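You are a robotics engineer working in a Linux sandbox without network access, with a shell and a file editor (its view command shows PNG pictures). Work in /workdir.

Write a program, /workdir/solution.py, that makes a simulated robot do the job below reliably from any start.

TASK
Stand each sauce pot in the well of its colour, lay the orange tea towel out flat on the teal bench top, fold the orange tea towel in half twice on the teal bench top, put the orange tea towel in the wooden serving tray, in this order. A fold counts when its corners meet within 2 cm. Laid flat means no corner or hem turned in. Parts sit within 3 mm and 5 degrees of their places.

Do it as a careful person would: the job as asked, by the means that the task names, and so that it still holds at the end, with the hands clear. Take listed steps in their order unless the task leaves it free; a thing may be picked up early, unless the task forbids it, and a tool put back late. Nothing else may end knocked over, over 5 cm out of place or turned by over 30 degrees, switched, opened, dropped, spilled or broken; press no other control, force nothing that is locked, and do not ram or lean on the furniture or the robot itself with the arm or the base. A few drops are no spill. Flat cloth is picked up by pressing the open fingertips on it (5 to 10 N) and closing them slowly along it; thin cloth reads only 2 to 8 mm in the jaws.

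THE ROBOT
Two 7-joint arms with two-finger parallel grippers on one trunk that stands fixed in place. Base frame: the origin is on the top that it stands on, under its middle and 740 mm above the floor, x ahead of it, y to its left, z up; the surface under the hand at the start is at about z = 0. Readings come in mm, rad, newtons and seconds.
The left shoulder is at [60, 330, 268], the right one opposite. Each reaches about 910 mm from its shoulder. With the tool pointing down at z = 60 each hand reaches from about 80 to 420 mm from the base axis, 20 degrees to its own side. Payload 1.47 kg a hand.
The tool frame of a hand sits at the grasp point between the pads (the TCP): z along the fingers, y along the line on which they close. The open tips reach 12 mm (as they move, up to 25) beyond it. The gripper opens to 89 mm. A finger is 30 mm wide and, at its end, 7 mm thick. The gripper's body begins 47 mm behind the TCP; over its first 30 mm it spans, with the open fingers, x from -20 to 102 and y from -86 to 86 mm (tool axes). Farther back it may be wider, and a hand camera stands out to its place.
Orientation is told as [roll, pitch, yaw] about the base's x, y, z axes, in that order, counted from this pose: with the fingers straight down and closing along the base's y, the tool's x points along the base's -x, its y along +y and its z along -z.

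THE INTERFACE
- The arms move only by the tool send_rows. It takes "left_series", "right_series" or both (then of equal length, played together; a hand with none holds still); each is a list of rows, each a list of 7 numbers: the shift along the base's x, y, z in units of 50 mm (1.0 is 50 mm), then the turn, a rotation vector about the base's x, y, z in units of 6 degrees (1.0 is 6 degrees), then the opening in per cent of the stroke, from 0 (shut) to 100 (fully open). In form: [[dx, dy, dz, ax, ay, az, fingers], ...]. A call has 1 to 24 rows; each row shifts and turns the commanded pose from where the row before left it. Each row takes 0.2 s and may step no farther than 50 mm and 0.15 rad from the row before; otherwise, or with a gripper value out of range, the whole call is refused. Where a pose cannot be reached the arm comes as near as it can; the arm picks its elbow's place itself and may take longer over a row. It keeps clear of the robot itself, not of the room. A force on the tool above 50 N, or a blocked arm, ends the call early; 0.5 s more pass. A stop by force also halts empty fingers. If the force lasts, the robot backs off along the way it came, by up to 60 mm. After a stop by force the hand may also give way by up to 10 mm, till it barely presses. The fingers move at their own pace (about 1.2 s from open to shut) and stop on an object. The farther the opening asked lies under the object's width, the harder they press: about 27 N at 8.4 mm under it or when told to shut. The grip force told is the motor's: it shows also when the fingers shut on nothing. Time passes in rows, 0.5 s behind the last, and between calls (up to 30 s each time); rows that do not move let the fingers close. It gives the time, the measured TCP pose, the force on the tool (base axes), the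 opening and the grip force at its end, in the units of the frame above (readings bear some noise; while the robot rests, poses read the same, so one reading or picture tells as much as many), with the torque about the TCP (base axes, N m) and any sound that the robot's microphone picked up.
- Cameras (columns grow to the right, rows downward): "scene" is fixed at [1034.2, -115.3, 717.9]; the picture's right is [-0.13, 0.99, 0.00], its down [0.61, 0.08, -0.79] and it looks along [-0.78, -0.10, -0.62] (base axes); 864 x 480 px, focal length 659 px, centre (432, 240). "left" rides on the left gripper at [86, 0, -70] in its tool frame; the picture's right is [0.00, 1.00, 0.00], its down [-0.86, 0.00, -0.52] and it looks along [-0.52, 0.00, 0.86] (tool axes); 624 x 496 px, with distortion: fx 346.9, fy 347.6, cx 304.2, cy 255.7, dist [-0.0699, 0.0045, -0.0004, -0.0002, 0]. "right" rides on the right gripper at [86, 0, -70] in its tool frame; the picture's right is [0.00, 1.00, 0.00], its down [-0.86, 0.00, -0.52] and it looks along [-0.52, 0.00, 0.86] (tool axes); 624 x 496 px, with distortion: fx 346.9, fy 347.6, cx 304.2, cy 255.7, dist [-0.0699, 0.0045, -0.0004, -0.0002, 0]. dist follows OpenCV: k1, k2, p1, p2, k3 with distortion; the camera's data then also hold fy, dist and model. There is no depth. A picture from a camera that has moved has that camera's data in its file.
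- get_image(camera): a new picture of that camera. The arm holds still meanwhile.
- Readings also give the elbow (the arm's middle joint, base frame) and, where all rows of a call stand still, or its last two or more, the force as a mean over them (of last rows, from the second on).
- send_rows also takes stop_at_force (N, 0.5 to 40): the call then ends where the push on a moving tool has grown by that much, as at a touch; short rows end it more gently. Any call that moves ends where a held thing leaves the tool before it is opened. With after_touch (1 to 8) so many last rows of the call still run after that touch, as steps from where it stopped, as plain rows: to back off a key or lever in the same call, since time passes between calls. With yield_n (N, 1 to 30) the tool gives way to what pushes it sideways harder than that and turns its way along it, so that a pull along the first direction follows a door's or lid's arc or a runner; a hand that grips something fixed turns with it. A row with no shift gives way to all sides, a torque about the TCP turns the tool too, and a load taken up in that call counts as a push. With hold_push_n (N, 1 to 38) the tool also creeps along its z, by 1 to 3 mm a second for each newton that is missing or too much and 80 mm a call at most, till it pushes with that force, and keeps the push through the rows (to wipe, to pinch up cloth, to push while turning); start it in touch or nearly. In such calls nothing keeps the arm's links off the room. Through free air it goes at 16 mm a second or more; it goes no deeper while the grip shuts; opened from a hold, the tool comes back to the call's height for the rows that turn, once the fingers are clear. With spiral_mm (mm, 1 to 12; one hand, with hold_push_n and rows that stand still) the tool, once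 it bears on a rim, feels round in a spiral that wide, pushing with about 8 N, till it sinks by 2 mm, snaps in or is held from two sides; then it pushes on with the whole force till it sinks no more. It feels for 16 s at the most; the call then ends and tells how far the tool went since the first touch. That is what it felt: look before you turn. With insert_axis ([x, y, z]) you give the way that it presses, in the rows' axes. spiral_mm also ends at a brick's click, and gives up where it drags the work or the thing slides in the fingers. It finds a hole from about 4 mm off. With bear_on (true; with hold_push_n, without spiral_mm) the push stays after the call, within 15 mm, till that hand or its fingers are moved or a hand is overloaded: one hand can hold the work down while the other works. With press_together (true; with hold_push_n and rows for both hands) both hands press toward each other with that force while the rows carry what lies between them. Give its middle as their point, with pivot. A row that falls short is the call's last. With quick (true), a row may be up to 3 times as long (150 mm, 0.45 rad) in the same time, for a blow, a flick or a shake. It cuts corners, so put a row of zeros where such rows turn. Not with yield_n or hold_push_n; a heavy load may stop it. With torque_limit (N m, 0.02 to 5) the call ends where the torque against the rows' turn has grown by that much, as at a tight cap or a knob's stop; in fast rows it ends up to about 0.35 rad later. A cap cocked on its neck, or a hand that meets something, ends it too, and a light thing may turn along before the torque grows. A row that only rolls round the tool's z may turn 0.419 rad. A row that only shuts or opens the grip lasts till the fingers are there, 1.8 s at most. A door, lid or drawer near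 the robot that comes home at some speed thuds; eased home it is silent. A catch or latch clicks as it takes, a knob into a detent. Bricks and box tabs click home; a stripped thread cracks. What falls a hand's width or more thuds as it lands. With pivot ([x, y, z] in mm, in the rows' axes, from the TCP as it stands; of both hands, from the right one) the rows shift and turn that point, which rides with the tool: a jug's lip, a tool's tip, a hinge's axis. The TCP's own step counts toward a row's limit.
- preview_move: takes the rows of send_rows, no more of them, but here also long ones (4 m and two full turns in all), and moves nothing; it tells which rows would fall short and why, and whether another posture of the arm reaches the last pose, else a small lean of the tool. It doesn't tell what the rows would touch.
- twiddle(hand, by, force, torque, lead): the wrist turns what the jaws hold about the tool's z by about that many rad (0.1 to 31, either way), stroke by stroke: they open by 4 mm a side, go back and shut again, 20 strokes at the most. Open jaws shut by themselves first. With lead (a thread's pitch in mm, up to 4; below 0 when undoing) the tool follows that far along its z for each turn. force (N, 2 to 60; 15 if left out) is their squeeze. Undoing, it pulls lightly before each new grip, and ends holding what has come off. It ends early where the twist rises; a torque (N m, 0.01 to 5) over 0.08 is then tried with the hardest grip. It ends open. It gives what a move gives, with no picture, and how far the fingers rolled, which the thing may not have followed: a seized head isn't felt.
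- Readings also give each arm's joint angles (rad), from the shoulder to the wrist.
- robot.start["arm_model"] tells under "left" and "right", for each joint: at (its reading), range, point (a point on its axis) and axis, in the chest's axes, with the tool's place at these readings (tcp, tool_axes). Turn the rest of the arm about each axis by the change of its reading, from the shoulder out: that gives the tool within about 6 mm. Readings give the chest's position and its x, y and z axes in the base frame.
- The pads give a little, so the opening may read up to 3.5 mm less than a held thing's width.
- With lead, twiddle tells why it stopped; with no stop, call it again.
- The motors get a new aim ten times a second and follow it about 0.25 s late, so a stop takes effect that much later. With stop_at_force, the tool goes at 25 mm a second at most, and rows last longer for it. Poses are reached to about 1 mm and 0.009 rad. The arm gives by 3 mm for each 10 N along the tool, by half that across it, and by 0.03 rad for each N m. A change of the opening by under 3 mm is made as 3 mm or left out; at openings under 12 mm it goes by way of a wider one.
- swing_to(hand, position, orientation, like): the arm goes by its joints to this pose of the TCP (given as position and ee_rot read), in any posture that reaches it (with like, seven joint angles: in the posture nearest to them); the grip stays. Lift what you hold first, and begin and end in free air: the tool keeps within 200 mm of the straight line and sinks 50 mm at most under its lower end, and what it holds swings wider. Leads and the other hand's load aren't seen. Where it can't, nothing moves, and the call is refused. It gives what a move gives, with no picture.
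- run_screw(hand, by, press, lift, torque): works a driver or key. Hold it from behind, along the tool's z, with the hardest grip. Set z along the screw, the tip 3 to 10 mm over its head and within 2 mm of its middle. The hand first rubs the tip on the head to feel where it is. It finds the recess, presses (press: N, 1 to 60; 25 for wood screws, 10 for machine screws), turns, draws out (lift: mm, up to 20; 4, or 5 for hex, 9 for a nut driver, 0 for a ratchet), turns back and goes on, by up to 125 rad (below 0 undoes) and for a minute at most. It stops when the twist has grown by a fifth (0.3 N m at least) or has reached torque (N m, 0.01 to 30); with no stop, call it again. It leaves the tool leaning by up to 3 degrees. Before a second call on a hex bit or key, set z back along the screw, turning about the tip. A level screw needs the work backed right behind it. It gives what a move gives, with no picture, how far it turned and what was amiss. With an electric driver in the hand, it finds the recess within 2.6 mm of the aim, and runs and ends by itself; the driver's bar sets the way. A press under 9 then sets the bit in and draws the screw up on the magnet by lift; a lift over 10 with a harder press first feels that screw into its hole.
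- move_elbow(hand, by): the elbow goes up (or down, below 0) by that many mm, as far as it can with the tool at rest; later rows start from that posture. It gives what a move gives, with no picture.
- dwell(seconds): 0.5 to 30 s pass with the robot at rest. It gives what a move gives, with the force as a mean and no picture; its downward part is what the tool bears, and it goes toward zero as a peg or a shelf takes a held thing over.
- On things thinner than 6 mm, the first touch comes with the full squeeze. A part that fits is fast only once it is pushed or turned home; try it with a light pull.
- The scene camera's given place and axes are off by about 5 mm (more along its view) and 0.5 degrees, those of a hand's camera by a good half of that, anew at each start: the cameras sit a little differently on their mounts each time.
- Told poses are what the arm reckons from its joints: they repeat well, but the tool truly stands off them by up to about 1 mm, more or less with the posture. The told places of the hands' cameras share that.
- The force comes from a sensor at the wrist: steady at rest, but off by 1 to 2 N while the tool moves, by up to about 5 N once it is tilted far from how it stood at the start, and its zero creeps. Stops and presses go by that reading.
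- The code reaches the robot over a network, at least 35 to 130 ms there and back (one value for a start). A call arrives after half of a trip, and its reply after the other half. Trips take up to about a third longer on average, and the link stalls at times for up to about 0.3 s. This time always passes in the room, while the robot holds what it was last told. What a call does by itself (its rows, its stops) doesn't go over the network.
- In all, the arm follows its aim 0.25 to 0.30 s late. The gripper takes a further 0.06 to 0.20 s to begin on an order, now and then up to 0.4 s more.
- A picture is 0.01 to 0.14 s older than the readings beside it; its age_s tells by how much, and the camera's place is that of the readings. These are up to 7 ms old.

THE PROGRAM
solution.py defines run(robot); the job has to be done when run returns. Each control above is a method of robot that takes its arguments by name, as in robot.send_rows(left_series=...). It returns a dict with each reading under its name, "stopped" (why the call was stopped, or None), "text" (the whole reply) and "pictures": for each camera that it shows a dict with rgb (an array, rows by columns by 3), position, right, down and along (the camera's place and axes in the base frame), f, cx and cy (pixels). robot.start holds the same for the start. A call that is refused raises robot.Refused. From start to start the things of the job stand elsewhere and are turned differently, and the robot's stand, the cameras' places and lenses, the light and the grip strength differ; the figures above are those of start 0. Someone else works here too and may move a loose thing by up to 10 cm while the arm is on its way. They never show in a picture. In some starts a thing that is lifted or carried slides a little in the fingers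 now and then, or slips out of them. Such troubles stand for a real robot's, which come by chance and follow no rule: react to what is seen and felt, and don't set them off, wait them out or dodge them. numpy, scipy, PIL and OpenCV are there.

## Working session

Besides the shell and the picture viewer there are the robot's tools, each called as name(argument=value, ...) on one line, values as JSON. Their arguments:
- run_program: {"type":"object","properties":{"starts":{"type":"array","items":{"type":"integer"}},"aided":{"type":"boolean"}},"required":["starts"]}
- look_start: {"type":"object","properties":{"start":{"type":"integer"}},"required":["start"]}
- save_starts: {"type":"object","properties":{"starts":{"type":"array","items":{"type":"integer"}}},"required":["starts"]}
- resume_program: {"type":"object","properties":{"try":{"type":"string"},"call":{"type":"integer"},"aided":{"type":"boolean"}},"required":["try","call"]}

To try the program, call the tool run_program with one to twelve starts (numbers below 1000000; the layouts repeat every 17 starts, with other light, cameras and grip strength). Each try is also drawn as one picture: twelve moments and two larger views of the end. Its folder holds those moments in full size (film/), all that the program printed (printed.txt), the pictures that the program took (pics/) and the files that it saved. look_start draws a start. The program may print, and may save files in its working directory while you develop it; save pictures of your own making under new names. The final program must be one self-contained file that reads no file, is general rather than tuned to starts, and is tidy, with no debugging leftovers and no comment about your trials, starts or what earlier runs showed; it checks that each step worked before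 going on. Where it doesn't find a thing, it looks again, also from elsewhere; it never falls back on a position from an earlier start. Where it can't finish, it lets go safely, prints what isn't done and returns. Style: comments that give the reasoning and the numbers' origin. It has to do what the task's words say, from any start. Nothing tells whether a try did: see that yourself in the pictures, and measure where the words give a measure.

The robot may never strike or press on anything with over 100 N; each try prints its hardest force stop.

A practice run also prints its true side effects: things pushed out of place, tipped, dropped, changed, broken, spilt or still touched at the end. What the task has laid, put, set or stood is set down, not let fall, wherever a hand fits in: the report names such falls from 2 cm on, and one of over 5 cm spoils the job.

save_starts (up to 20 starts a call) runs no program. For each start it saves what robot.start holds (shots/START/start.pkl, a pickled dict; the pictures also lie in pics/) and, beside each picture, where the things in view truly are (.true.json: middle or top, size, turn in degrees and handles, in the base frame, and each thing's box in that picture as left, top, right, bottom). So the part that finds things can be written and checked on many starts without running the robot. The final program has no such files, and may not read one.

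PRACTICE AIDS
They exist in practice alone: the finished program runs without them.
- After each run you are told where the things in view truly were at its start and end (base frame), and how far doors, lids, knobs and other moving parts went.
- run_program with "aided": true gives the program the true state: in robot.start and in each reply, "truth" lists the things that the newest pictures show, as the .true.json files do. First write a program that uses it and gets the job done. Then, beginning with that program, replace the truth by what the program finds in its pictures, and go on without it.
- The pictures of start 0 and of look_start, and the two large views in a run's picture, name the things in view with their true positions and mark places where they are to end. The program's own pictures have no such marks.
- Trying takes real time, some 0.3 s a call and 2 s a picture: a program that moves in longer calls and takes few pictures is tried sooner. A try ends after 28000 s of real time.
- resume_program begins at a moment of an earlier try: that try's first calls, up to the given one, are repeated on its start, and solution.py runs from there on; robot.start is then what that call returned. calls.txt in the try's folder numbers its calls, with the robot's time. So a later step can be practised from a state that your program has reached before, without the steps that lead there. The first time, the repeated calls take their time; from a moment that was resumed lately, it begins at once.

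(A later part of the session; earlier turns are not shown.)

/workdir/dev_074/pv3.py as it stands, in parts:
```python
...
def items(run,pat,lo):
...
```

run_program(starts=[139,140,141,142,143,144,145,146,147,148], aided=false)

```text
start 139: the program ran to its end; ended at 654 s after 380 calls; force stops 0; side effects: none; picture: runs/083_start139/film.png
truly, at the start (base frame, mm): wooden serving tray middle [296.0, 346.0, 16.0], turned -173.0 degrees; chilli sauce pot middle [114.0, -611.0, 30.0], turned -29.0 degrees; garlic sauce pot middle [187.0, -378.0, 30.0], turned -73.0 degrees; mint sauce pot middle [166.0, -239.0, 30.0], turned 95.0 degrees; mango sauce pot middle [197.0, -84.0, 30.0], turned -78.0 degrees; orange tea towel middle [377.0, -481.0, 22.0], its own corners [[418.0, -584.0, 15.0], [346.0, -497.0, 1.0], [434.0, -456.0, 19.0], [328.0, -570.0, 38.0]], 25% lying open; teal bench top top [200.0, -100.0, 0.0], turned 90.0 degrees; serving tray top [293.0, 377.0, 6.0], turned -173.0 degrees
truly, at the end (base frame, mm): wooden serving tray middle [296.0, 346.0, 16.0], turned -173.0 degrees; chilli sauce pot middle [383.0, 231.0, 36.0], turned 91.0 degrees; garlic sauce pot middle [336.0, 224.0, 36.0], turned 42.0 degrees; mint sauce pot middle [287.0, 219.0, 36.0], turned 135.0 degrees; mango sauce pot middle [238.0, 213.0, 36.0], turned -57.0 degrees; orange tea towel middle [287.0, 371.0, 10.0], its own corners [[230.0, 471.0, 17.0], [237.0, 455.0, 10.0], [225.0, 458.0, 27.0], [226.0, 466.0, 7.0]], 26% lying open; teal bench top top [200.0, -100.0, 0.0], turned 90.0 degrees; serving tray top [293.0, 377.0, 6.0], turned -173.0 degrees
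271 s: the towel is not yet flat.
439 s: the towel is laid flat.
493 s: the towel is folded once.
560 s: the towel is folded twice.

start 140: the program ran to its end; ended at 1557 s after 952 calls; force stops 0; side effects: none; picture: runs/083_start140/film.png
truly, at the start (base frame, mm): wooden serving tray middle [328.0, 26.0, 16.0], turned -29.0 degrees; chilli sauce pot middle [254.0, -401.0, 30.0], turned 113.0 degrees; garlic sauce pot middle [193.0, -552.0, 30.0], turned 173.0 degrees; mint sauce pot middle [58.0, -199.0, 30.0], turned -154.0 degrees; mango sauce pot middle [130.0, -652.0, 30.0], turned -167.0 degrees; orange tea towel middle [409.0, -433.0, 31.0], its own corners [[481.0, -505.0, 12.0], [385.0, -460.0, 1.0], [430.0, -402.0, 3.0], [465.0, -504.0, 30.0]], 14% lying open; teal bench top top [200.0, -100.0, 0.0], turned 90.0 degrees; serving tray top [313.0, -1.0, 6.0], turned -29.0 degrees
truly, at the end (base frame, mm): wooden serving tray middle [336.0, 27.0, 16.0], turned -29.0 degrees; chilli sauce pot middle [331.0, 172.0, 36.0], turned -164.0 degrees; garlic sauce pot middle [375.0, 149.0, 36.0], turned -119.0 degrees; mint sauce pot middle [417.0, 126.0, 36.0], turned -121.0 degrees; mango sauce pot middle [460.0, 101.0, 36.0], turned -91.0 degrees; orange tea towel middle [319.0, 0.0, 11.0], its own corners [[310.0, 118.0, 7.0], [300.0, 93.0, 16.0], [312.0, 107.0, 22.0], [308.0, 110.0, 27.0]], 27% lying open; teal bench top top [200.0, -100.0, 0.0], turned 90.0 degrees; serving tray top [321.0, 0.0, 6.0], turned -29.0 degrees
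227 s: the towel is not yet flat.
1353 s: the towel is laid flat.
1393 s: the towel is folded once.
1457 s: the towel is folded twice.

start 141: the program ran to its end; ended at 1127 s after 686 calls; force stops 0; side effects: none; picture: runs/083_start141/film.png
truly, at the start (base frame, mm): wooden serving tray middle [296.0, 358.0, 16.0], turned 176.0 degrees; chilli sauce pot middle [202.0, -255.0, 30.0], turned 144.0 degrees; garlic sauce pot middle [148.0, -28.0, 30.0], turned -109.0 degrees; mint sauce pot middle [46.0, -230.0, 30.0], turned -71.0 degrees; mango sauce pot middle [179.0, 141.0, 30.0], turned 63.0 degrees; orange tea towel middle [385.0, -144.0, 23.0], its own corners [[450.0, -245.0, 23.0], [361.0, -162.0, 1.0], [464.0, -102.0, 23.0], [346.0, -229.0, 13.0]], 26% lying open; serving tray top [298.0, 389.0, 6.0], turned 176.0 degrees
truly, at the end (base frame, mm): wooden serving tray middle [302.0, 361.0, 16.0], turned 176.0 degrees; chilli sauce pot middle [366.0, 231.0, 36.0], turned -147.0 degrees; garlic sauce pot middle [317.0, 235.0, 36.0], turned -55.0 degrees; mint sauce pot middle [270.0, 238.0, 36.0], turned -81.0 degrees; mango sauce pot middle [220.0, 241.0, 36.0], turned 63.0 degrees; orange tea towel middle [314.0, 387.0, 10.0], its own corners [[367.0, 287.0, 8.0], [378.0, 294.0, 13.0], [374.0, 294.0, 14.0], [369.0, 288.0, 7.0]], 27% lying open; teal bench top top [150.0, 150.0, 0.0], turned 90.0 degrees; serving tray top [304.0, 392.0, 6.0], turned 176.0 degrees
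235 s: the towel is not yet flat.
806 s: the towel is laid flat.
846 s: the towel is folded once.
909 s: the towel is folded twice.

start 142: the program ran to its end; ended at 762 s after 502 calls; force stops 0; side effects: none; picture: runs/083_start142/film.png
truly, at the start (base frame, mm): wooden serving tray middle [288.0, 147.0, 16.0], turned 153.0 degrees; chilli sauce pot middle [52.0, -114.0, 30.0], turned 2.0 degrees; garlic sauce pot middle [156.0, -81.0, 30.0], turned -42.0 degrees; mint sauce pot middle [240.0, -237.0, 30.0], turned 22.0 degrees; mango sauce pot middle [201.0, -518.0, 30.0], turned -150.0 degrees; orange tea towel middle [445.0, -333.0, 25.0], its own corners [[500.0, -419.0, 4.0], [412.0, -350.0, 1.0], [499.0, -291.0, 17.0], [461.0, -411.0, 63.0]], 22% lying open; teal bench top top [200.0, 0.0, 0.0], turned 90.0 degrees; serving tray top [302.0, 175.0, 6.0], turned 153.0 degrees
truly, at the end (base frame, mm): wooden serving tray middle [288.0, 147.0, 16.0], turned 153.0 degrees; chilli sauce pot middle [295.0, 3.0, 36.0], turned -25.0 degrees; garlic sauce pot middle [252.0, 25.0, 36.0], turned -23.0 degrees; mint sauce pot middle [209.0, 46.0, 36.0], turned 32.0 degrees; mango sauce pot middle [166.0, 68.0, 36.0], turned -94.0 degrees; orange tea towel middle [302.0, 172.0, 10.0], its own corners [[312.0, 58.0, 9.0], [316.0, 61.0, 10.0], [317.0, 64.0, 12.0], [314.0, 59.0, 7.0]], 27% lying open; teal bench top top [200.0, 0.0, 0.0], turned 90.0 degrees; serving tray top [302.0, 175.0, 6.0], turned 153.0 degrees
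255 s: the towel is not yet flat.
557 s: the towel is laid flat.
596 s: the towel is folded once.
657 s: the towel is folded twice.

start 143: the program ran to its end; ended at 1521 s after 954 calls; force stops 0; side effects: none; picture: runs/083_start143/film.png
truly, at the start (base frame, mm): wooden serving tray middle [326.0, 53.0, 16.0], turned 76.0 degrees; chilli sauce pot middle [73.0, -140.0, 30.0], turned 63.0 degrees; garlic sauce pot middle [67.0, -592.0, 30.0], turned -2.0 degrees; mint sauce pot middle [238.0, -127.0, 30.0], turned 66.0 degrees; mango sauce pot middle [227.0, -293.0, 30.0], turned 114.0 degrees; orange tea towel middle [420.0, -427.0, 23.0], its own corners [[474.0, -524.0, 14.0], [390.0, -451.0, 1.0], [474.0, -384.0, 19.0], [394.0, -511.0, 32.0]], 25% lying open; teal bench top top [200.0, -100.0, 0.0], turned 90.0 degrees; serving tray top [356.0, 45.0, 6.0], turned 76.0 degrees
truly, at the end (base frame, mm): wooden serving tray middle [326.0, 53.0, 16.0], turned 76.0 degrees; chilli sauce pot middle [187.0, 14.0, 36.0], turned 76.0 degrees; garlic sauce pot middle [198.0, 60.0, 36.0], turned 155.0 degrees; mint sauce pot middle [211.0, 107.0, 36.0], turned 89.0 degrees; mango sauce pot middle [224.0, 155.0, 36.0], turned 64.0 degrees; orange tea towel middle [358.0, 46.0, 11.0], its own corners [[475.0, 81.0, 7.0], [444.0, 89.0, 18.0], [465.0, 79.0, 16.0], [465.0, 87.0, 15.0]], 27% lying open; teal bench top top [200.0, -100.0, 0.0], turned 90.0 degrees; serving tray top [356.0, 45.0, 6.0], turned 76.0 degrees
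194 s: the towel is not yet flat.
476 s: the towel is laid flat.
518 s: the towel is folded once.
580 s: the towel is not yet flat.
861 s: the towel is laid flat.
902 s: the towel is folded once.
1108 s: the towel is not yet flat.
1288 s: the towel is laid flat.
1342 s: the towel is folded once.
1404 s: the towel is folded twice.

start 144: the program ran to its end; ended at 1700 s after 1018 calls; force stops 0; side effects: none; picture: runs/083_start144/film.png
truly, at the start (base frame, mm): wooden serving tray middle [260.0, 279.0, 16.0], turned -18.0 degrees; chilli sauce pot middle [164.0, -584.0, 30.0], turned 167.0 degrees; garlic sauce pot middle [301.0, -301.0, 30.0], turned 48.0 degrees; mint sauce pot middle [110.0, -31.0, 30.0], turned 45.0 degrees; mango sauce pot middle [155.0, -272.0, 30.0], turned -136.0 degrees; orange tea towel middle [415.0, -438.0, 26.0], its own corners [[493.0, -500.0, 11.0], [402.0, -470.0, 1.0], [469.0, -375.0, 16.0], [439.0, -513.0, 62.0]], 23% lying open; teal bench top top [200.0, -100.0, 0.0], turned 90.0 degrees; serving tray top [251.0, 249.0, 6.0], turned -18.0 degrees
truly, at the end (base frame, mm): wooden serving tray middle [268.0, 283.0, 16.0], turned -21.0 degrees; chilli sauce pot middle [246.0, 426.0, 36.0], turned -2.0 degrees; garlic sauce pot middle [292.0, 408.0, 36.0], turned 44.0 degrees; mint sauce pot middle [336.0, 390.0, 36.0], turned 111.0 degrees; mango sauce pot middle [382.0, 374.0, 36.0], turned -33.0 degrees; orange tea towel middle [257.0, 256.0, 10.0], its own corners [[276.0, 148.0, 25.0], [283.0, 150.0, 25.0], [289.0, 146.0, 7.0], [271.0, 170.0, 38.0]], 27% lying open; teal bench top top [200.0, -100.0, 0.0], turned 90.0 degrees; serving tray top [257.0, 254.0, 6.0], turned -21.0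 degrees
265 s: the towel is not yet flat.
455 s: the towel is laid flat.
504 s: the towel is folded once.
738 s: the towel is not yet flat.
1480 s: the towel is laid flat.
1527 s: the towel is folded once.
1590 s: the towel is folded twice.

start 145: the program ran to its end; ended at 1917 s after 1157 calls; force stops 0; side effects: none; picture: runs/083_start145/film.png
truly, at the start (base frame, mm): wooden serving tray middle [327.0, 374.0, 16.0], turned -133.0 degrees; chilli sauce pot middle [179.0, -20.0, 30.0], turned 134.0 degrees; garlic sauce pot middle [218.0, 66.0, 30.0], turned -47.0 degrees; mint sauce pot middle [400.0, 53.0, 30.0], turned -94.0 degrees; mango sauce pot middle [313.0, -27.0, 30.0], turned 93.0 degrees; orange tea towel middle [452.0, -210.0, 26.0], its own corners [[527.0, -298.0, 25.0], [425.0, -216.0, 1.0], [506.0, -192.0, 28.0], [456.0, -290.0, 51.0]], 21% lying open; teal bench top top [200.0, 100.0, 0.0], turned 90.0 degrees; serving tray top [305.0, 395.0, 6.0], turned -133.0 degrees
truly, at the end (base frame, mm): wooden serving tray middle [327.0, 374.0, 16.0], turned -134.0 degrees; chilli sauce pot middle [467.0, 341.0, 36.0], turned -144.0 degrees; garlic sauce pot middle [433.0, 306.0, 36.0], turned 28.0 degrees; mint sauce pot middle [401.0, 269.0, 36.0], turned -35.0 degrees; mango sauce pot middle [367.0, 236.0, 36.0], turned 110.0 degrees; orange tea towel middle [375.0, -263.0, 4.0], its own corners [[242.0, -453.0, 4.0], [261.0, -105.0, 1.0], [493.0, -67.0, 6.0], [500.0, -449.0, 22.0]], 90% lying open; teal bench top top [200.0, 100.0, 0.0], turned 90.0 degrees; serving tray top [304.0, 395.0, 6.0], turned -134.0 degrees
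166 s: the towel is not yet flat.
517 s: the towel is laid flat.
565 s: the towel is folded once.
629 s: the towel is not yet flat.
841 s: the towel is laid flat.
889 s: the towel is folded once.
953 s: the towel is folded twice.
1081 s: the towel is not yet flat.
Not done: the towel laid flat, the towel folded once, the towel folded twice, the towel in the tray. Last trouble: the towel did not come out right

start 146: the program ran to its end; ended at 1815 s after 1148 calls; force stops 0; side effects: none; picture: runs/083_start146/film.png
truly, at the start (base frame, mm): wooden serving tray middle [291.0, 193.0, 16.0], turned -101.0 degrees; chilli sauce pot middle [262.0, -492.0, 30.0], turned 128.0 degrees; garlic sauce pot middle [182.0, -270.0, 30.0], turned 98.0 degrees; mint sauce pot middle [138.0, -538.0, 30.0], turned -80.0 degrees; mango sauce pot middle [158.0, -603.0, 30.0], turned -84.0 degrees; orange tea towel middle [426.0, -374.0, 24.0], its own corners [[474.0, -462.0, 24.0], [406.0, -396.0, 1.0], [475.0, -349.0, 36.0], [371.0, -450.0, 2.0]], 26% lying open; teal bench top top [200.0, -100.0, 0.0], turned 90.0 degrees; serving tray top [260.0, 199.0, 6.0], turned -101.0 degrees
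truly, at the end (base frame, mm): wooden serving tray middle [291.0, 194.0, 16.0], turned -101.0 degrees; chilli sauce pot middle [426.0, 242.0, 36.0], turned -47.0 degrees; garlic sauce pot middle [419.0, 194.0, 36.0], turned 120.0 degrees; mint sauce pot middle [409.0, 147.0, 36.0], turned 52.0 degrees; mango sauce pot middle [401.0, 99.0, 36.0], turned 36.0 degrees; orange tea towel middle [392.0, -352.0, 2.0], its own corners [[225.0, -184.0, 4.0], [317.0, -528.0, 1.0], [560.0, -521.0, 1.0], [490.0, -136.0, 7.0]], 99% lying open; teal bench top top [200.0, -100.0, 0.0], turned 90.0 degrees; serving tray top [260.0, 199.0, 6.0], turned -101.0 degrees
218 s: the towel is not yet flat.
880 s: the towel is laid flat.
924 s: the towel is folded once.
990 s: the towel is folded twice.
1123 s: the towel is not yet flat.
Not done: the towel laid flat, the towel folded once, the towel folded twice, the towel in the tray. Last trouble: the towel did not come out right

start 147: the program ran to its end; ended at 956 s after 547 calls; force stops 0; side effects: none; picture: runs/083_start147/film.png
truly, at the start (base frame, mm): wooden serving tray middle [256.0, 500.0, 16.0], turned 86.0 degrees; chilli sauce pot middle [216.0, -24.0, 30.0], turned -127.0 degrees; garlic sauce pot middle [143.0, -2.0, 30.0], turned -38.0 degrees; mint sauce pot middle [141.0, 155.0, 30.0], turned -158.0 degrees; mango sauce pot middle [257.0, 293.0, 30.0], turned 77.0 degrees; orange tea towel middle [380.0, -130.0, 28.0], its own corners [[404.0, -228.0, 6.0], [342.0, -149.0, 1.0], [441.0, -108.0, 12.0], [377.0, -206.0, 42.0]], 17% lying open; teal bench top top [200.0, 150.0, 0.0], turned 90.0 degrees; serving tray top [286.0, 497.0, 6.0], turned 86.0 degrees
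truly, at the end (base frame, mm): wooden serving tray middle [255.0, 501.0, 16.0], turned 85.0 degrees; chilli sauce pot middle [125.0, 439.0, 36.0], turned -34.0 degrees; garlic sauce pot middle [129.0, 488.0, 36.0], turned 122.0 degrees; mint sauce pot middle [134.0, 536.0, 36.0], turned 5.0 degrees; mango sauce pot middle [137.0, 584.0, 36.0], turned 180.0 degrees; orange tea towel middle [293.0, 498.0, 10.0], its own corners [[369.0, 572.0, 16.0], [391.0, 561.0, 11.0], [389.0, 565.0, 11.0], [380.0, 570.0, 14.0]], 27% lying open; teal bench top top [200.0, 150.0, 0.0], turned 90.0 degrees; serving tray top [286.0, 498.0, 6.0], turned 85.0 degrees
221 s: the towel is not yet flat.
723 s: the towel is laid flat.
760 s: the towel is folded once.
826 s: the towel is folded twice.

start 148: the program ran to its end; ended at 1891 s after 1272 calls; force stops 0; side effects: none; picture: runs/083_start148/film.png
truly, at the start (base frame, mm): wooden serving tray middle [347.0, 223.0, 16.0], turned -1.0 degrees; chilli sauce pot middle [202.0, -222.0, 30.0], turned -130.0 degrees; garlic sauce pot middle [242.0, -27.0, 30.0], turned -39.0 degrees; mint sauce pot middle [108.0, 111.0, 30.0], turned -158.0 degrees; mango sauce pot middle [91.0, -188.0, 30.0], turned -128.0 degrees; orange tea towel middle [392.0, -268.0, 23.0], its own corners [[451.0, -355.0, 13.0], [366.0, -292.0, 1.0], [438.0, -226.0, 24.0], [358.0, -344.0, 1.0]], 25% lying open; teal bench top top [150.0, 100.0, 0.0], turned 90.0 degrees; serving tray top [347.0, 192.0, 6.0], turned -1.0 degrees
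truly, at the end (base frame, mm): wooden serving tray middle [346.0, 222.0, 16.0], turned -1.0 degrees; chilli sauce pot middle [274.0, 348.0, 36.0], turned -1.0 degrees; garlic sauce pot middle [323.0, 347.0, 36.0], turned 28.0 degrees; mint sauce pot middle [371.0, 347.0, 36.0], turned -68.0 degrees; mango sauce pot middle [421.0, 347.0, 36.0], turned -69.0 degrees; orange tea towel middle [290.0, -287.0, 4.0], its own corners [[437.0, -459.0, 1.0], [328.0, -132.0, 1.0], [296.0, -121.0, 4.0], [215.0, -476.0, 10.0]], 71% lying open; teal bench top top [150.0, 100.0, 0.0], turned 90.0 degrees; serving tray top [346.0, 191.0, 6.0], turned -1.0 degrees
207 s: the towel is not yet flat.
Not done: the towel laid flat, the towel folded once, the towel folded twice, the towel in the tray. Last trouble: the towel did not come out right
```

```bash
cd /workdir; python3 - <<'E'
import numpy as np, itertools
C={139:[[230,471,17],[237,455,10],[225,458,27],[226,466,7]],
140:[[310,118,7],[300,93,16],[312,107,22],[308,110,27]],
141:[[367,287,8],[378,294,13],[374,294,14],[369,288,7]],
142:[[312,58,9],[316,61,10],[317,64,12],[314,59,7]],
143:[[475,81,7],[444,89,18],[465,79,16],[465,87,15]],
144:[[276,148,25],[283,150,25],[289,146,7],[271,170,38]],
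147:[[369,572,16],[391,561,11],[389,565,11],[380,570,14]]}
for k,c in C.items():
    c=np.array(c,float)
    d=[(np.linalg.norm(a-b),np.linalg.norm((a-b)[:2])) for a,b in itertools.combinations(c,2)]
    print(k,np.round(np.max(d,axis=0),1), 'pairs', [round(x[0]) for x in d])
E
ls runs/083_start139 runs/083_start148; ls runs/083_start148/pics | wc -l; cat runs/083_start148/printed.txt; grep -n "def flatten" -A75 solution.py
```

```text
139 [21.6 17.5] pairs [19, 17, 12, 21, 16, 22]
140 [28.4 26.9] pairs [28, 19, 22, 19, 22, 7]
141 [14. 13.] pairs [14, 12, 2, 4, 12, 10]
142 [8.4 7.8] pairs [5, 8, 3, 4, 4, 8]
143 [33.9 32. ] pairs [34, 14, 14, 23, 21, 8]
144 [43.1 30. ] pairs [7, 22, 26, 19, 27, 43]
147 [25.1 24.6] pairs [25, 22, 11, 4, 15, 11]
runs/083_start139:
calls.txt
film
film.png
pics
printed.txt
solution.py

runs/083_start148:
calls.txt
film
film.png
pics
printed.txt
solution.py
332
207 s: the towel is not yet flat.
Not done: the towel laid flat, the towel folded once, the towel folded twice, the towel in the tray. Last trouble: the towel did not come out right
2307:    def flatten(self, seen):
2308-        """One step toward a flat towel. Where lays from a hem lead nowhere, it starts afresh."""
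2309-        trailed, self.trailed = self.trailed, False
2310-        hems, lacking = self.long_hems(seen), flaws(seen)
2311-        self.diagonal = 1 if seen.share > 0.76 else self.diagonal
2312-        if self.tidy(seen) or not lacking.any():
2313-            return
2314-        if self.lays[-1:] == [1] and -1 in hems and overhang(seen):
2315-            way, lay = -1, self.lay_inward
2316-        elif not hems or len(self.lays) >= (6 if seen.share > 0.7 else 3):
2317-            self.start_afresh(seen, -self.side * trailed)
2318-            return
2319-        elif 1 in hems and not lacking[:2].any() and 0 < lacking.max() <= 12:
2320-            # A corner's tip that stroking did not mend is kinked under; on the other face it is on top.
2321-            way, lay = 1, self.turn_over
2322-        else:
2323-            way = max(hems, key=lambda w: hems[w][0])
2324-            lay = self.lay_outward if way > 0 else self.lay_inward
2325-        if self.pinch(hems[way][1], seen):
2326-            lay()
2327-        else:
2328-            self.lays.append(way)
2329-
2330-
2331-# ------------------------------------------------- folding and putting it away
2332-
2333-# For taking an end of the strip. Its two layers hold a finger so far off the bench, by the
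2334-# roll at which both fingers share a push; the outer one comes down so far beside them.
2335-EDGE_PUSH, EDGE_GAP, TWO_LAYERS, BESIDE = 18.0, 54.0, 1.5, 5.0
2336-
2337-# The grip leaves that end curled up. Each stroke that unrolls it starts so far behind the end
2338-# and beside its middle, with the stroking fingertip so much higher than the pinning one.
2339-STROKES = ((107.0, 0.0, 3.5), (140.0, 54.0, 0.7), (92.0, 54.0, 0.7))
2340-
2341-# The folded towel's lowest hems lie so far from the outside of its crease. They are slid so far
2342-# over the bench's front edge and taken there; the crease then hangs so far under the fingertips.
2343-OVERHANG, HANG = 30.0, 182.0
2344-SLIDE_GAP = 76.0
2345-FLAT_SCOOP = 44.0   # from this lean on, a pad slips under these hems without crumpling them
2346-
2347-# The fingertips' run from the tray's middle, and their height over its floor, that lay it there.
2348-LANDING = ((-103, HANG + 50), (-103, HANG + 2), (-80, HANG - 12), (-12, 108), (35, 50), (63, 20))
2349-
2350-
2351-# A step starts from the towel folded so often, seen from that distance with its rim at that height.
2352-Step = namedtuple("Step", "do folds distance z")
2353-AIMS = ("laid flat", "folded once", "folded twice", "in the tray")
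2354-
2355-# Seconds after which no more steps are begun, and what it takes from a heap to the tray.
2356-TIME_LIMIT, REFOLD_TIME = 1800.0, 400.0
2357-
2358-
2359-class TowelJob(Flatten):
2360-    """Folds the flat towel and puts it in the tray."""
2361-
2362-    def __init__(self, robot):
2363-        super().__init__(robot)
2364-        self.open_end = AHEAD      # the direction from the second crease to the hems
2365-        self.length = LONG / 2     # and how far apart they are
2366-        self.winding = 1.0         # 1 if the long hems lie to the left of that direction, else -1
2367-        self.weave_shift = np.zeros(2)   # from the flat towel's middle to that of its stripes
2368-        self.top_inset = 0.0       # how much farther in they therefore begin at the end that lies on top
2369-        self.stage = 0             # how many of the AIMS have been seen to be reached
2370-
2371-    def late(self):
2372-        return self.now["time"] > TIME_LIMIT - REFOLD_TIME
2373-
2374-    def open_corner(self, seen):
2375-        """The folded towel's corner where the cloth's four corners lie, and the directions
2376-        of its long and its short side from there."""
2377-        out = seen.axis(self.open_end)
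2378-        axes = np.array([out, self.winding * left_of(out)])
2379-        return seen.box[0] + seen.box[2] @ axes / 2, -axes
2380-
2381-    def top_lag(self, seen):
2382-        """How far the top layer's corner stays behind that one along these sides, told by
```

View /workdir/runs/083_start144/film.png

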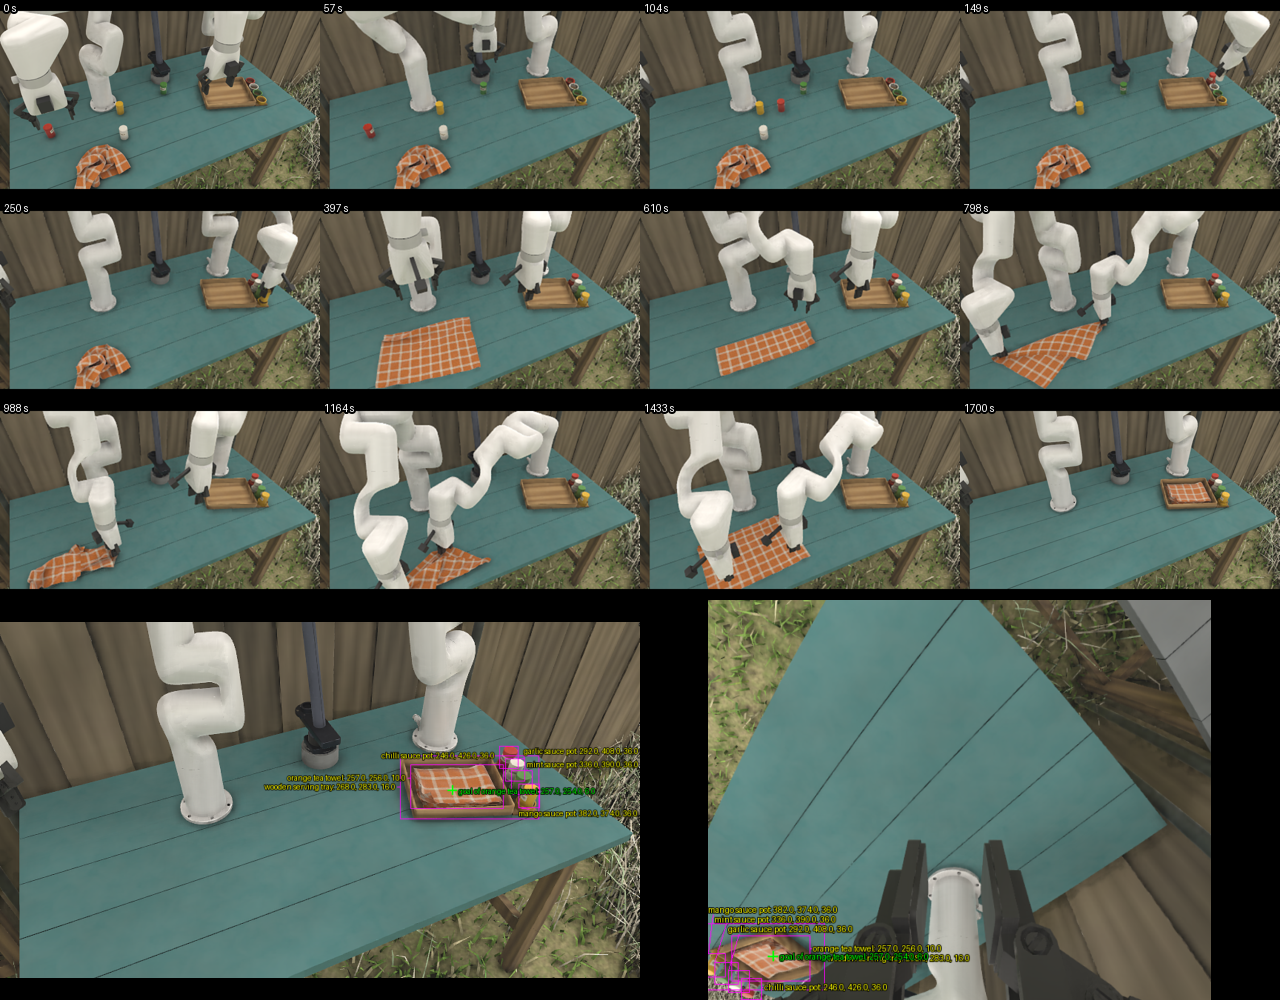

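View /workdir/runs/083_start148/film.png

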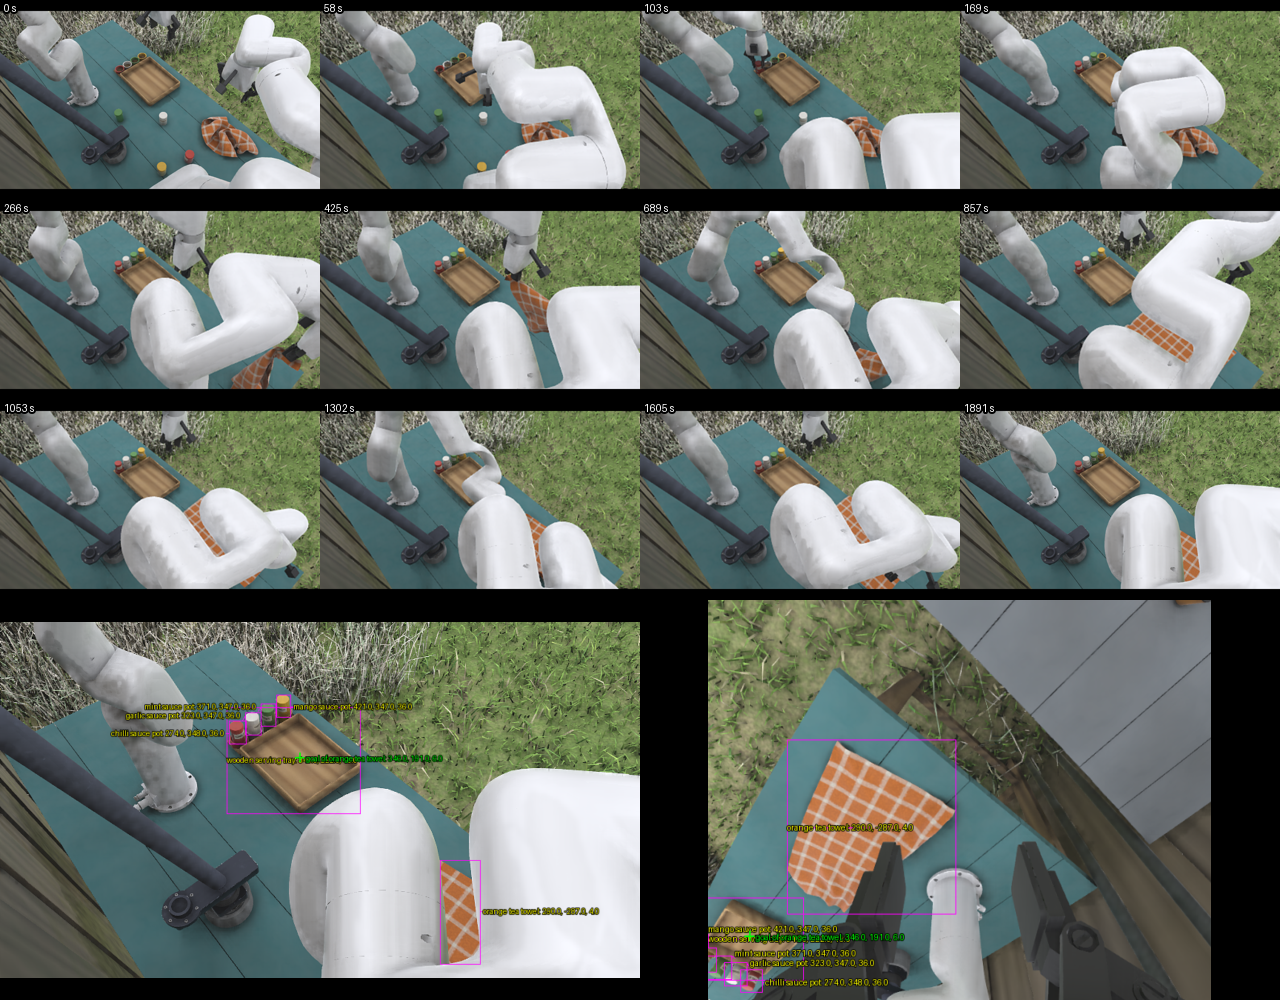

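```bash
cd /workdir; ls -t dev/*.py | head -20; grep -ln "in_tray\|see_tray" dev/*.py | head -20; for s in 139 140 141 142 143 144 147; do ls runs/083_start$s/pics/*.png | tail -4 | xargs -n1 basename | tr '\n' ' '; echo; done; tail -n 14 runs/083_start143/calls.txt | cut -c1-160; grep -n "^class Outline" -A150 solution.py
```

```text
dev/final.py
dev/p4_towel.py
dev/ed84.py
dev/p4_towel_082.py
dev/k1.py
dev/solution_082.py
dev/dbg.py
dev/m3.py
dev/m2.py
dev/ed83.py
dev/h4.py
dev/p1t_see.py
dev/ed82.py
dev/p1t_see_081.py
dev/p4_towel_081.py
dev/h3.py
dev/g1.py
dev/h2.py
dev/h1.py
dev/g5.py
dev/e10.py
dev/e5.py
dev/ed2.py
dev/ed82.py
dev/edit_b.py
dev/m2.py
dev/p2_room.py
dev/p3_pots.py
dev/p4_towel.py
dev/p4_towel_081.py
dev/p4_towel_082.py
dev/solution_082.py
403_left.png 410_left.png 421_left.png 424_left.png 
980_right.png 987_right.png 990_right.png 997_right.png 
718_right.png 724_right.png 739_left.png 742_left.png 
525_right.png 531_right.png 547_left.png 550_left.png 
980_right.png 988_right.png 991_right.png 997_right.png 
962_right.png 967_right.png 984_right.png 987_right.png 
574_left.png 580_left.png 592_left.png 599_left.png 
941 1497.6 s send_rows
942 1499.4 s send_rows
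943 1501.1 s send_rows
944 1501.2 s preview_move
945 1506.2 s send_rows
946 1506.3 s preview_move
947 1511.0 s send_rows
948 1511.1 s get_image
949 1515.0 s swing_to
950 1515.1 s preview_move
951 1516.7 s send_rows
952 1516.7 s get_image
953 1517.0 s preview_move
954 1520.8 s send_rows
679:class Outline:
680-    """The towel's outline on the level z, within the polygon `region`, from one picture:
681-    a point every 2 mm, anticlockwise. `free` tells where bare bench shows just outside
682-    it, so that it is the cloth's edge there and not that of something hiding the cloth.
683-    Wood is close to the towel's colour: all that `tray` hides is left out, and without a
684-    tray to leave out, the towel is taken to lie on wood: it is then the hull of its orange."""
685-
686-    def __init__(self, view, region, tray, z=2.0):
687-        self.view, self.region, self.z = view, region, z
688-        grid = Grid(region.min(axis=0), region.max(axis=0), 1.5)
689-        allowed = depth_in(region, grid.xy) > 0
690-        if tray is not None:
691-            foot, eye = tray.footprint, view.origin
692-            tops = eye[:2] + (foot - eye[:2]) * (eye[2] - z) / (eye[2] - WALL_Z)
693-            allowed &= depth_in(cv2.convexHull(np.r_[foot, tops].astype(np.float32))[:, 0], grid.xy) < -6
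694-        orange, cloth = (((view.sample(view.mask[m], at(grid.xy, z)) > 0.5) & allowed).astype(np.uint8)
695-                         for m in ("orange", "cloth"))
696-        orange = cv2.morphologyEx(orange, cv2.MORPH_OPEN, np.ones((2, 2), np.uint8)) & orange
697-        mask = cv2.morphologyEx(orange, cv2.MORPH_CLOSE, disc(6))
698-        if tray is not None:
699-            # The pale stripes count only beside orange: the arms have nearly their colour.
700-            cloth &= depth_in(region, grid.xy) > 10   # and so has the floor
701-            mask = cv2.morphologyEx(mask | cloth & cv2.dilate(orange, disc(9)), cv2.MORPH_CLOSE, disc(2))
702-        elif (squares := cv2.findNonZero(cv2.morphologyEx(orange, cv2.MORPH_OPEN, disc(2)))) is not None:
703-            mask = cv2.fillConvexPoly(np.zeros_like(mask), cv2.convexHull(squares), 1)
704-        border = outline(cv2.morphologyEx(mask, cv2.MORPH_OPEN, disc(2)))
705-        self.found = len(border) > 60
706-        if not self.found:
707-            return
708-        self.cells = grid.xy[cv2.fillPoly(np.zeros_like(mask), [border], 1) > 0]
709-        self.share = len(self.cells) * grid.cell ** 2 / (LONG * SHORT)   # of the flat towel's area
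710-        self.middle = self.cells.mean(axis=0)
711-        points = ndimage.gaussian_filter1d(grid.place(border[:, ::-1]), 1.0, axis=0, mode="wrap")
712-        if cv2.contourArea(points.astype(np.float32), oriented=True) < 0:
713-            points = points[::-1]
714-        run = np.cumsum(np.linalg.norm(points - np.roll(points, 1, axis=0), axis=1))
715-        even = np.arange(0.0, run[-1], 2.0)
716-        points = np.stack([np.interp(even, run, c, period=run[-1]) for c in points.T], axis=1)
717-        along = np.roll(points, -2, axis=0) - np.roll(points, 2, axis=0)
718-        self.outward = -left_of(along) / np.maximum(np.linalg.norm(along, axis=1, keepdims=True), 1e-6)
719-        self.points = points + grid.cell / 2 * self.outward   # the border ran through the cells' middles
720-        teal = view.sample(view.mask["teal"], at(self.points + 6 * self.outward, z))
721-        self.free = ndimage.uniform_filter1d(teal, 7, mode="wrap") > 0.35
722-
723-    def nearest(self, place):
724-        return int(np.linalg.norm(self.points - place, axis=1).argmin())
725-
726-    def depth(self, place):
727-        """How far a place lies inside the outline; below 0 outside."""
728-        return cv2.pointPolygonTest(self.points.astype(np.float32), tuple(map(float, place)), True)
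729-
730-    def stretch(self, i, first, last):
731-        """The outline from `first` to `last` mm past its point i; before it below 0."""
732-        return self.points[(i + np.linspace(first / 2, last / 2, 24).round().astype(int)) % len(self.points)]
733-
734-    @cached_property
735-    def corners(self):
736-        """Where the outline turns outward by 35 degrees or more within 30 mm either way."""
737-        points, count = self.points, len(self.points)
738-        ahead, behind = (np.roll(points, k, axis=0) - points for k in (-15, 15))
739-        angles = np.degrees(np.arctan2(*behind.T[::-1]) - np.arctan2(*ahead.T[::-1])) % 360
740-        sharpest = ndimage.minimum_filter1d(angles, 25, mode="wrap")
741-        corners = []
742-        for i in np.nonzero((angles == sharpest) & (angles < 145))[0]:
743-            if self.free[(i + np.arange(-18, 19)) % count].mean() < 0.85:
744-                continue
745-            parts = self.stretch(i, 6, 52), self.stretch(i, -6, -52)
746-            (p, a), (q, b) = map(line_through, parts)
747-            meet = crossing(p, a, q, b)
748-            crooked = float(np.std(parts[0] @ left_of(a)) + np.std(parts[1] @ left_of(b)))
749-            corners.append(Corner(meet if dist(meet, points[i]) < 12 else points[i], (a, b),
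750-                                  (heading(b) - heading(a)) % 360, crooked))
751-        return corners
752-
753-    @cached_property
754-    def box(self):
755-        """The tightest rectangle round it: middle, direction of the long side, size."""
756-        middle, size, yaw = cv2.minAreaRect(self.points.astype(np.float32))
757-        return np.array(middle), yaw + 90 * (size[0] < size[1]), np.array(sorted(size, reverse=True))
758-
759-    @cached_property
760-    def frame(self):
761-        """That rectangle's corners, anticlockwise; the first two share a long side."""
762-        return rectangle(*self.box)
763-
764-    @cached_property
765-    def spans(self):
766-        """The cloth's length and its width, each on seven lines spread over the rectangle."""
767-        middle, yaw, size = self.box
768-        local = (self.points - middle) @ direction([yaw, yaw + 90]).T
769-        return np.array([[np.ptp(local[np.abs(local[:, 1 - k] - line) < 2.5, k])
770-                          for line in np.linspace(-1, 1, 7) * max(size[1 - k] / 2 - 25, 0)] for k in (0, 1)])
771-
772-    @cached_property
773-    def cuts(self):
774-        """How much of each corner is missing: how far the cloth stays from where its two
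775-        sides would meet. Unlike the rectangle's corner, that holds for skewed cloth too."""
776-        cuts = []
777-        for i in map(self.nearest, self.frame):
778-            meet = crossing(*line_through(self.stretch(i, 35, 110)), *line_through(self.stretch(i, -35, -110)))
779-            cuts.append(dist(meet, self.points[self.nearest(meet)]))
780-        return np.array(cuts)
781-
782-    def axis(self, toward):
783-        """The direction of its length that points more or less that way."""
784-        return direction(self.box[1]) * np.copysign(1.0, direction(self.box[1]) @ toward)
785-
786-    def end(self, way):
787-        """The middle of the side of its rectangle that faces `way`, on the cloth's edge."""
788-        middle = self.box[0]
789-        near = np.abs((self.points - middle) @ left_of(way)) < 15
790-        return middle + ((self.points[near] - middle) @ way).max() * way
791-
792-    def hem_share(self, a, b, stripe_in):
793-        """How much of the outline from a anticlockwise to b is a true hem and not a fold,
794-        told by the pale stripe that runs `stripe_in` mm inside a hem."""
795-        i = self.nearest(a)
796-        part = self.stretch(i, 20, 2 * ((self.nearest(b) - i) % len(self.points)) - 20)
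797-        inside = part[:, None] + np.outer(stripe_in + np.array([-2.5, 0, 2.5]), left_of(unit(b - a)))
798-        orange = self.view.sample(self.view.mask["orange"], at(inside, self.z))
799-        return float((orange.min(axis=1) < 0.3).mean())
800-
801-    def weave(self, origin, along, inward, turns, span, cell):
802-        """Fits the stripes of flat cloth in a patch beside a hem. The patch's `cell` is
803-        given along the hem and inward, from a corner or a stripe's end at `origin`. It may
804-        shift by `span` mm and turn. Returns the correlation, the origin and the turn."""
805-        u, v = Grid(*np.transpose(cell), 3.0).xy.reshape(-1, 2).T
806-        near = np.minimum(*(np.abs(x % STRIPE_PITCH - STRIPE_PITCH / 2) for x in (u + STRIPE_PITCH / 2, v)))
807-        stripes = (9.0 - near).clip(0, 6)   # 12 mm wide, and blurred
808-        stripes = unit(stripes - stripes.mean())
809-        shifts = Grid((-span, -span), (span + 1, span + 1), 2.0).xy.reshape(-1, 2)
810-        fits = []
811-        for turn in turns:
812-            axes = np.array([along, inward]) @ direction([turn, turn + 90])
813-            pale = self.view.sample(self.view.pale, at(origin + shifts[:, None] + np.c_[u, v] @ axes, self.z)).clip(0.5, 0.9)
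814-            pale -= pale.mean(axis=1, keepdims=True)
815-            scores = pale @ stripes / (np.linalg.norm(pale, axis=1) + 0.2)
816-            fits.append((float(scores.max()), origin + shifts[scores.argmax()], axes))
817-        return max(fits, key=lambda f: f[0])
818-
819-    def weaves(self, cell):
820-        """Such a fit from each corner of its rectangle."""
821-        sides = [(unit(self.frame[k ^ 1] - self.frame[k]), unit(self.frame[3 - k] - self.frame[k])) for k in range(4)]
822-        return [self.weave(corner + 4 * along, along, inward, (-2, 0, 2), 12, cell) for corner, (along, inward) in zip(self.frame, sides)]
823-
824-    def face(self):
825-        """How well the stripes of one flat piece cover its rectangle."""
826-        return max(fit for fit, _, _ in self.weaves([(10, side - 20) for side in self.box[2]]))
827-
828-    @cached_property
829-    def hems(self):
```

```bash
cd /workdir; grep -n "^class View" -A60 solution.py; grep -n "def look(" -A25 solution.py; grep -n "def look_at(" -A25 solution.py; ls runs | sed 's/_start.*//' | uniq -c | tail -14; ls runs/082_start121; cat runs/083_start139/pics/$(ls runs/083_start139/pics | grep json | tail -1)
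```

```text
108:class View:
109-    """One picture with its camera model."""
110-
111-    def __init__(self, picture, mount=np.zeros(6)):
112-        self.picture = picture
113-        self.rgb = np.ascontiguousarray(picture["rgb"])
114-        told = np.array([picture[k] for k in ("right", "down", "along")], float).T
115-        # `mount` is how far the camera truly sits off its told place, in its own axes.
116-        self.origin = np.array(picture["position"], float) + told @ mount[:3]
117-        self.axes = told @ Rotation.from_rotvec(mount[3:], degrees=True).as_matrix()
118-        self.K = np.array([[picture["f"], 0, picture["cx"]],
119-                           [0, picture.get("fy", picture["f"]), picture["cy"]], [0, 0, 1.0]])
120-        self.lens = np.array(picture.get("dist", np.zeros(5)), float)
121-
122-    def project(self, points):
123-        """Pixels of base-frame points; far outside the picture for those not in front."""
124-        points = np.asarray(points, float)
125-        c = (points.reshape(-1, 3) - self.origin) @ self.axes
126-        x, y = (c[:, :2] / np.maximum(c[:, 2:], 1e-3)).T
127-        r2 = np.minimum(x * x + y * y, 3.0)   # the lens polynomial holds only in the picture
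128-        k1, k2, p1, p2, k3 = self.lens[:5]
129-        radial = 1 + r2 * (k1 + r2 * (k2 + r2 * k3))
130-        u = x * radial + 2 * p1 * x * y + p2 * (r2 + 2 * x * x)
131-        v = y * radial + 2 * p2 * x * y + p1 * (r2 + 2 * y * y)
132-        pixels = np.c_[u, v] * self.K[[0, 1], [0, 1]] + self.K[:2, 2]
133-        pixels[c[:, 2] < 1] = -1e4
134-        return np.clip(pixels, -1e4, 1e4).reshape(points.shape[:-1] + (2,))
135-
136-    def rays(self, pixels):
137-        flat = cv2.undistortPoints(np.asarray(pixels, float).reshape(-1, 1, 2), self.K, self.lens)
138-        rays = np.c_[flat.reshape(-1, 2), np.ones(len(flat))] @ self.axes.T
139-        return rays / np.linalg.norm(rays, axis=1, keepdims=True)
140-
141-    def on_level(self, pixels, z):
142-        """x, y where the pixels' rays meet the level plane at height z."""
143-        rays = self.rays(pixels)
144-        reach = (z - self.origin[2]) / np.minimum(rays[:, 2:], -1e-3)
145-        return (self.origin + rays * reach)[:, :2].reshape(np.shape(pixels))
146-
147-    def sample(self, image, points):
148-        """The image's values at base-frame points; 0 outside the picture."""
149-        pixels = self.project(points).astype(np.float32)
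150-        count = pixels.size // 2
151-        block = np.resize(pixels, (count // 1024 + 1, 1024, 2))   # remap limits a side's length
152-        values = cv2.remap(np.asarray(image, np.float32), block, None, cv2.INTER_LINEAR)
153-        return values.reshape(block.size // 2, -1)[:count].reshape(pixels.shape[:-1] + image.shape[2:])
154-
155-    @cached_property
156-    def colour(self):
157-        """The picture, smoothed and scaled so that the bench has its usual teal:
158-        that takes out each camera's brightness and colour cast."""
159-        rgb = cv2.GaussianBlur(self.rgb.astype(np.float32) / 255.0, (0, 0), 0.7)
160-        h, s, v = cv2.split(cv2.cvtColor(rgb, cv2.COLOR_RGB2HSV))
161-        bench = (h > 140) & (h < 220) & (s > 0.15) & (v > 0.25)
162-        if bench.mean() < 0.02:
163-            return rgb
164-        return rgb * (TEAL / np.median(rgb[bench], axis=0)).astype(np.float32)
165-
166-    @cached_property
167-    def pale(self):
168-        """Blue over green: mango 0.4, towel 0.53, wood 0.72, the towel's stripes 0.87.
359:    def look(self, camera):
360-        reply = self.note(self.robot.get_image(camera=camera))
361-        return View(reply["pictures"][camera], self.mount[camera])
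362-
363-    def swing(self, hand, pose, like=None):
364-        """Goes by the joints, by default to a plain posture: elbow up, wrist near its
365-        middle. Tells whether the robot did so."""
366-        if like is None:
367-            turn = self.sense[hand] * np.radians([self.bearing(hand, pose.p), -self.twist(hand, pose)])
368-            like = [turn[0], -0.2, 0.0, 1.9, 0.0, 1.4, turn[1]]
369-        angles = Rotation.from_matrix(pose.axes @ TOOL_DOWN.T).as_euler("xyz")
370-        try:
371-            reply = self.robot.swing_to(hand=hand, position=pose.p.tolist(),
372-                                        orientation=angles.tolist(), like=[float(a) for a in like])
373-        except self.robot.Refused:
374-            return False
375-        return not self.note(reply)["stopped"]
376-
377-
378-# ------------------------------------------------- finding the rigid things
379-
380-# Sizes in mm, measured in the hand cameras' pictures.
381-POT_RADIUS, POT_HEIGHT = 17.3, 60.0
382-COLOURS = ("red", "white", "green", "yellow")
383-RIM_RADIUS, RIM_Z, WELL_PITCH = 21.0, 24.0, 48.0   # middle of the 4 mm wide rim
384-FLOOR_Z, WALL_Z = 6.0, 32.0                        # the tray's floor and wall top
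1130:    def look_at(self, hand, target, distance, twists=(0, 50, -50, 100, -100), leans=(0, 20, -20, -40)):
1131-        """A picture of the target from the first viewpoint that the hand can take."""
1132-        self.park(other(hand))
1133-        self.gap[hand] = STROKE
1134-        for lean, twist in itertools.product(leans, twists):
1135-            pose = self.viewpoint(hand, target, distance, twist, lean)
1136-            if (self.in_reach(hand, pose) and self.clearance(pose, self.gap[hand]) > 10
1137-                    and self.travel(hand, pose)):
1138-                return self.look(hand)
1139-        return None
1140-
1141-    def nearer_hand(self, place):
1142-        return min(HANDS, key=lambda h: dist(place[:2], self.shoulder[h][:2]))
1143-
1144-
1145-def other(hand):
1146-    return HANDS[1 - HANDS.index(hand)]
1147-
1148-
1149-# --------------------------------------------------------------- the survey
1150-
1151-SURE = 0.8   # pots score 0.85 or more, other patches 0.72 or less
1152-
1153-
1154-class Survey(Room):
1155-    """Finds the bench and the things on it, and how the hands' cameras are mounted."""
      1 070
      1 071
      1 072
     12 073
     12 074
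      1 075
      1 076
     12 077
      1 078
      1 079
      1 080
     12 081
     12 082
     10 083
calls.txt
film
film.png
log.txt
pics
printed.txt
solution.py
{"position": [459.0, 161.2, 268.0], "right": [-0.392, -0.92, -0.0008], "down": [-0.5717, 0.243, 0.7837], "along": [-0.7208, 0.3077, -0.6212], "f": 346.9, "cx": 304.2, "cy": 255.7, "fy": 347.6, "dist": [-0.0699, 0.0045, -0.0004, -0.0002, 0], "model": "radial", "age_s": 0.086}
```

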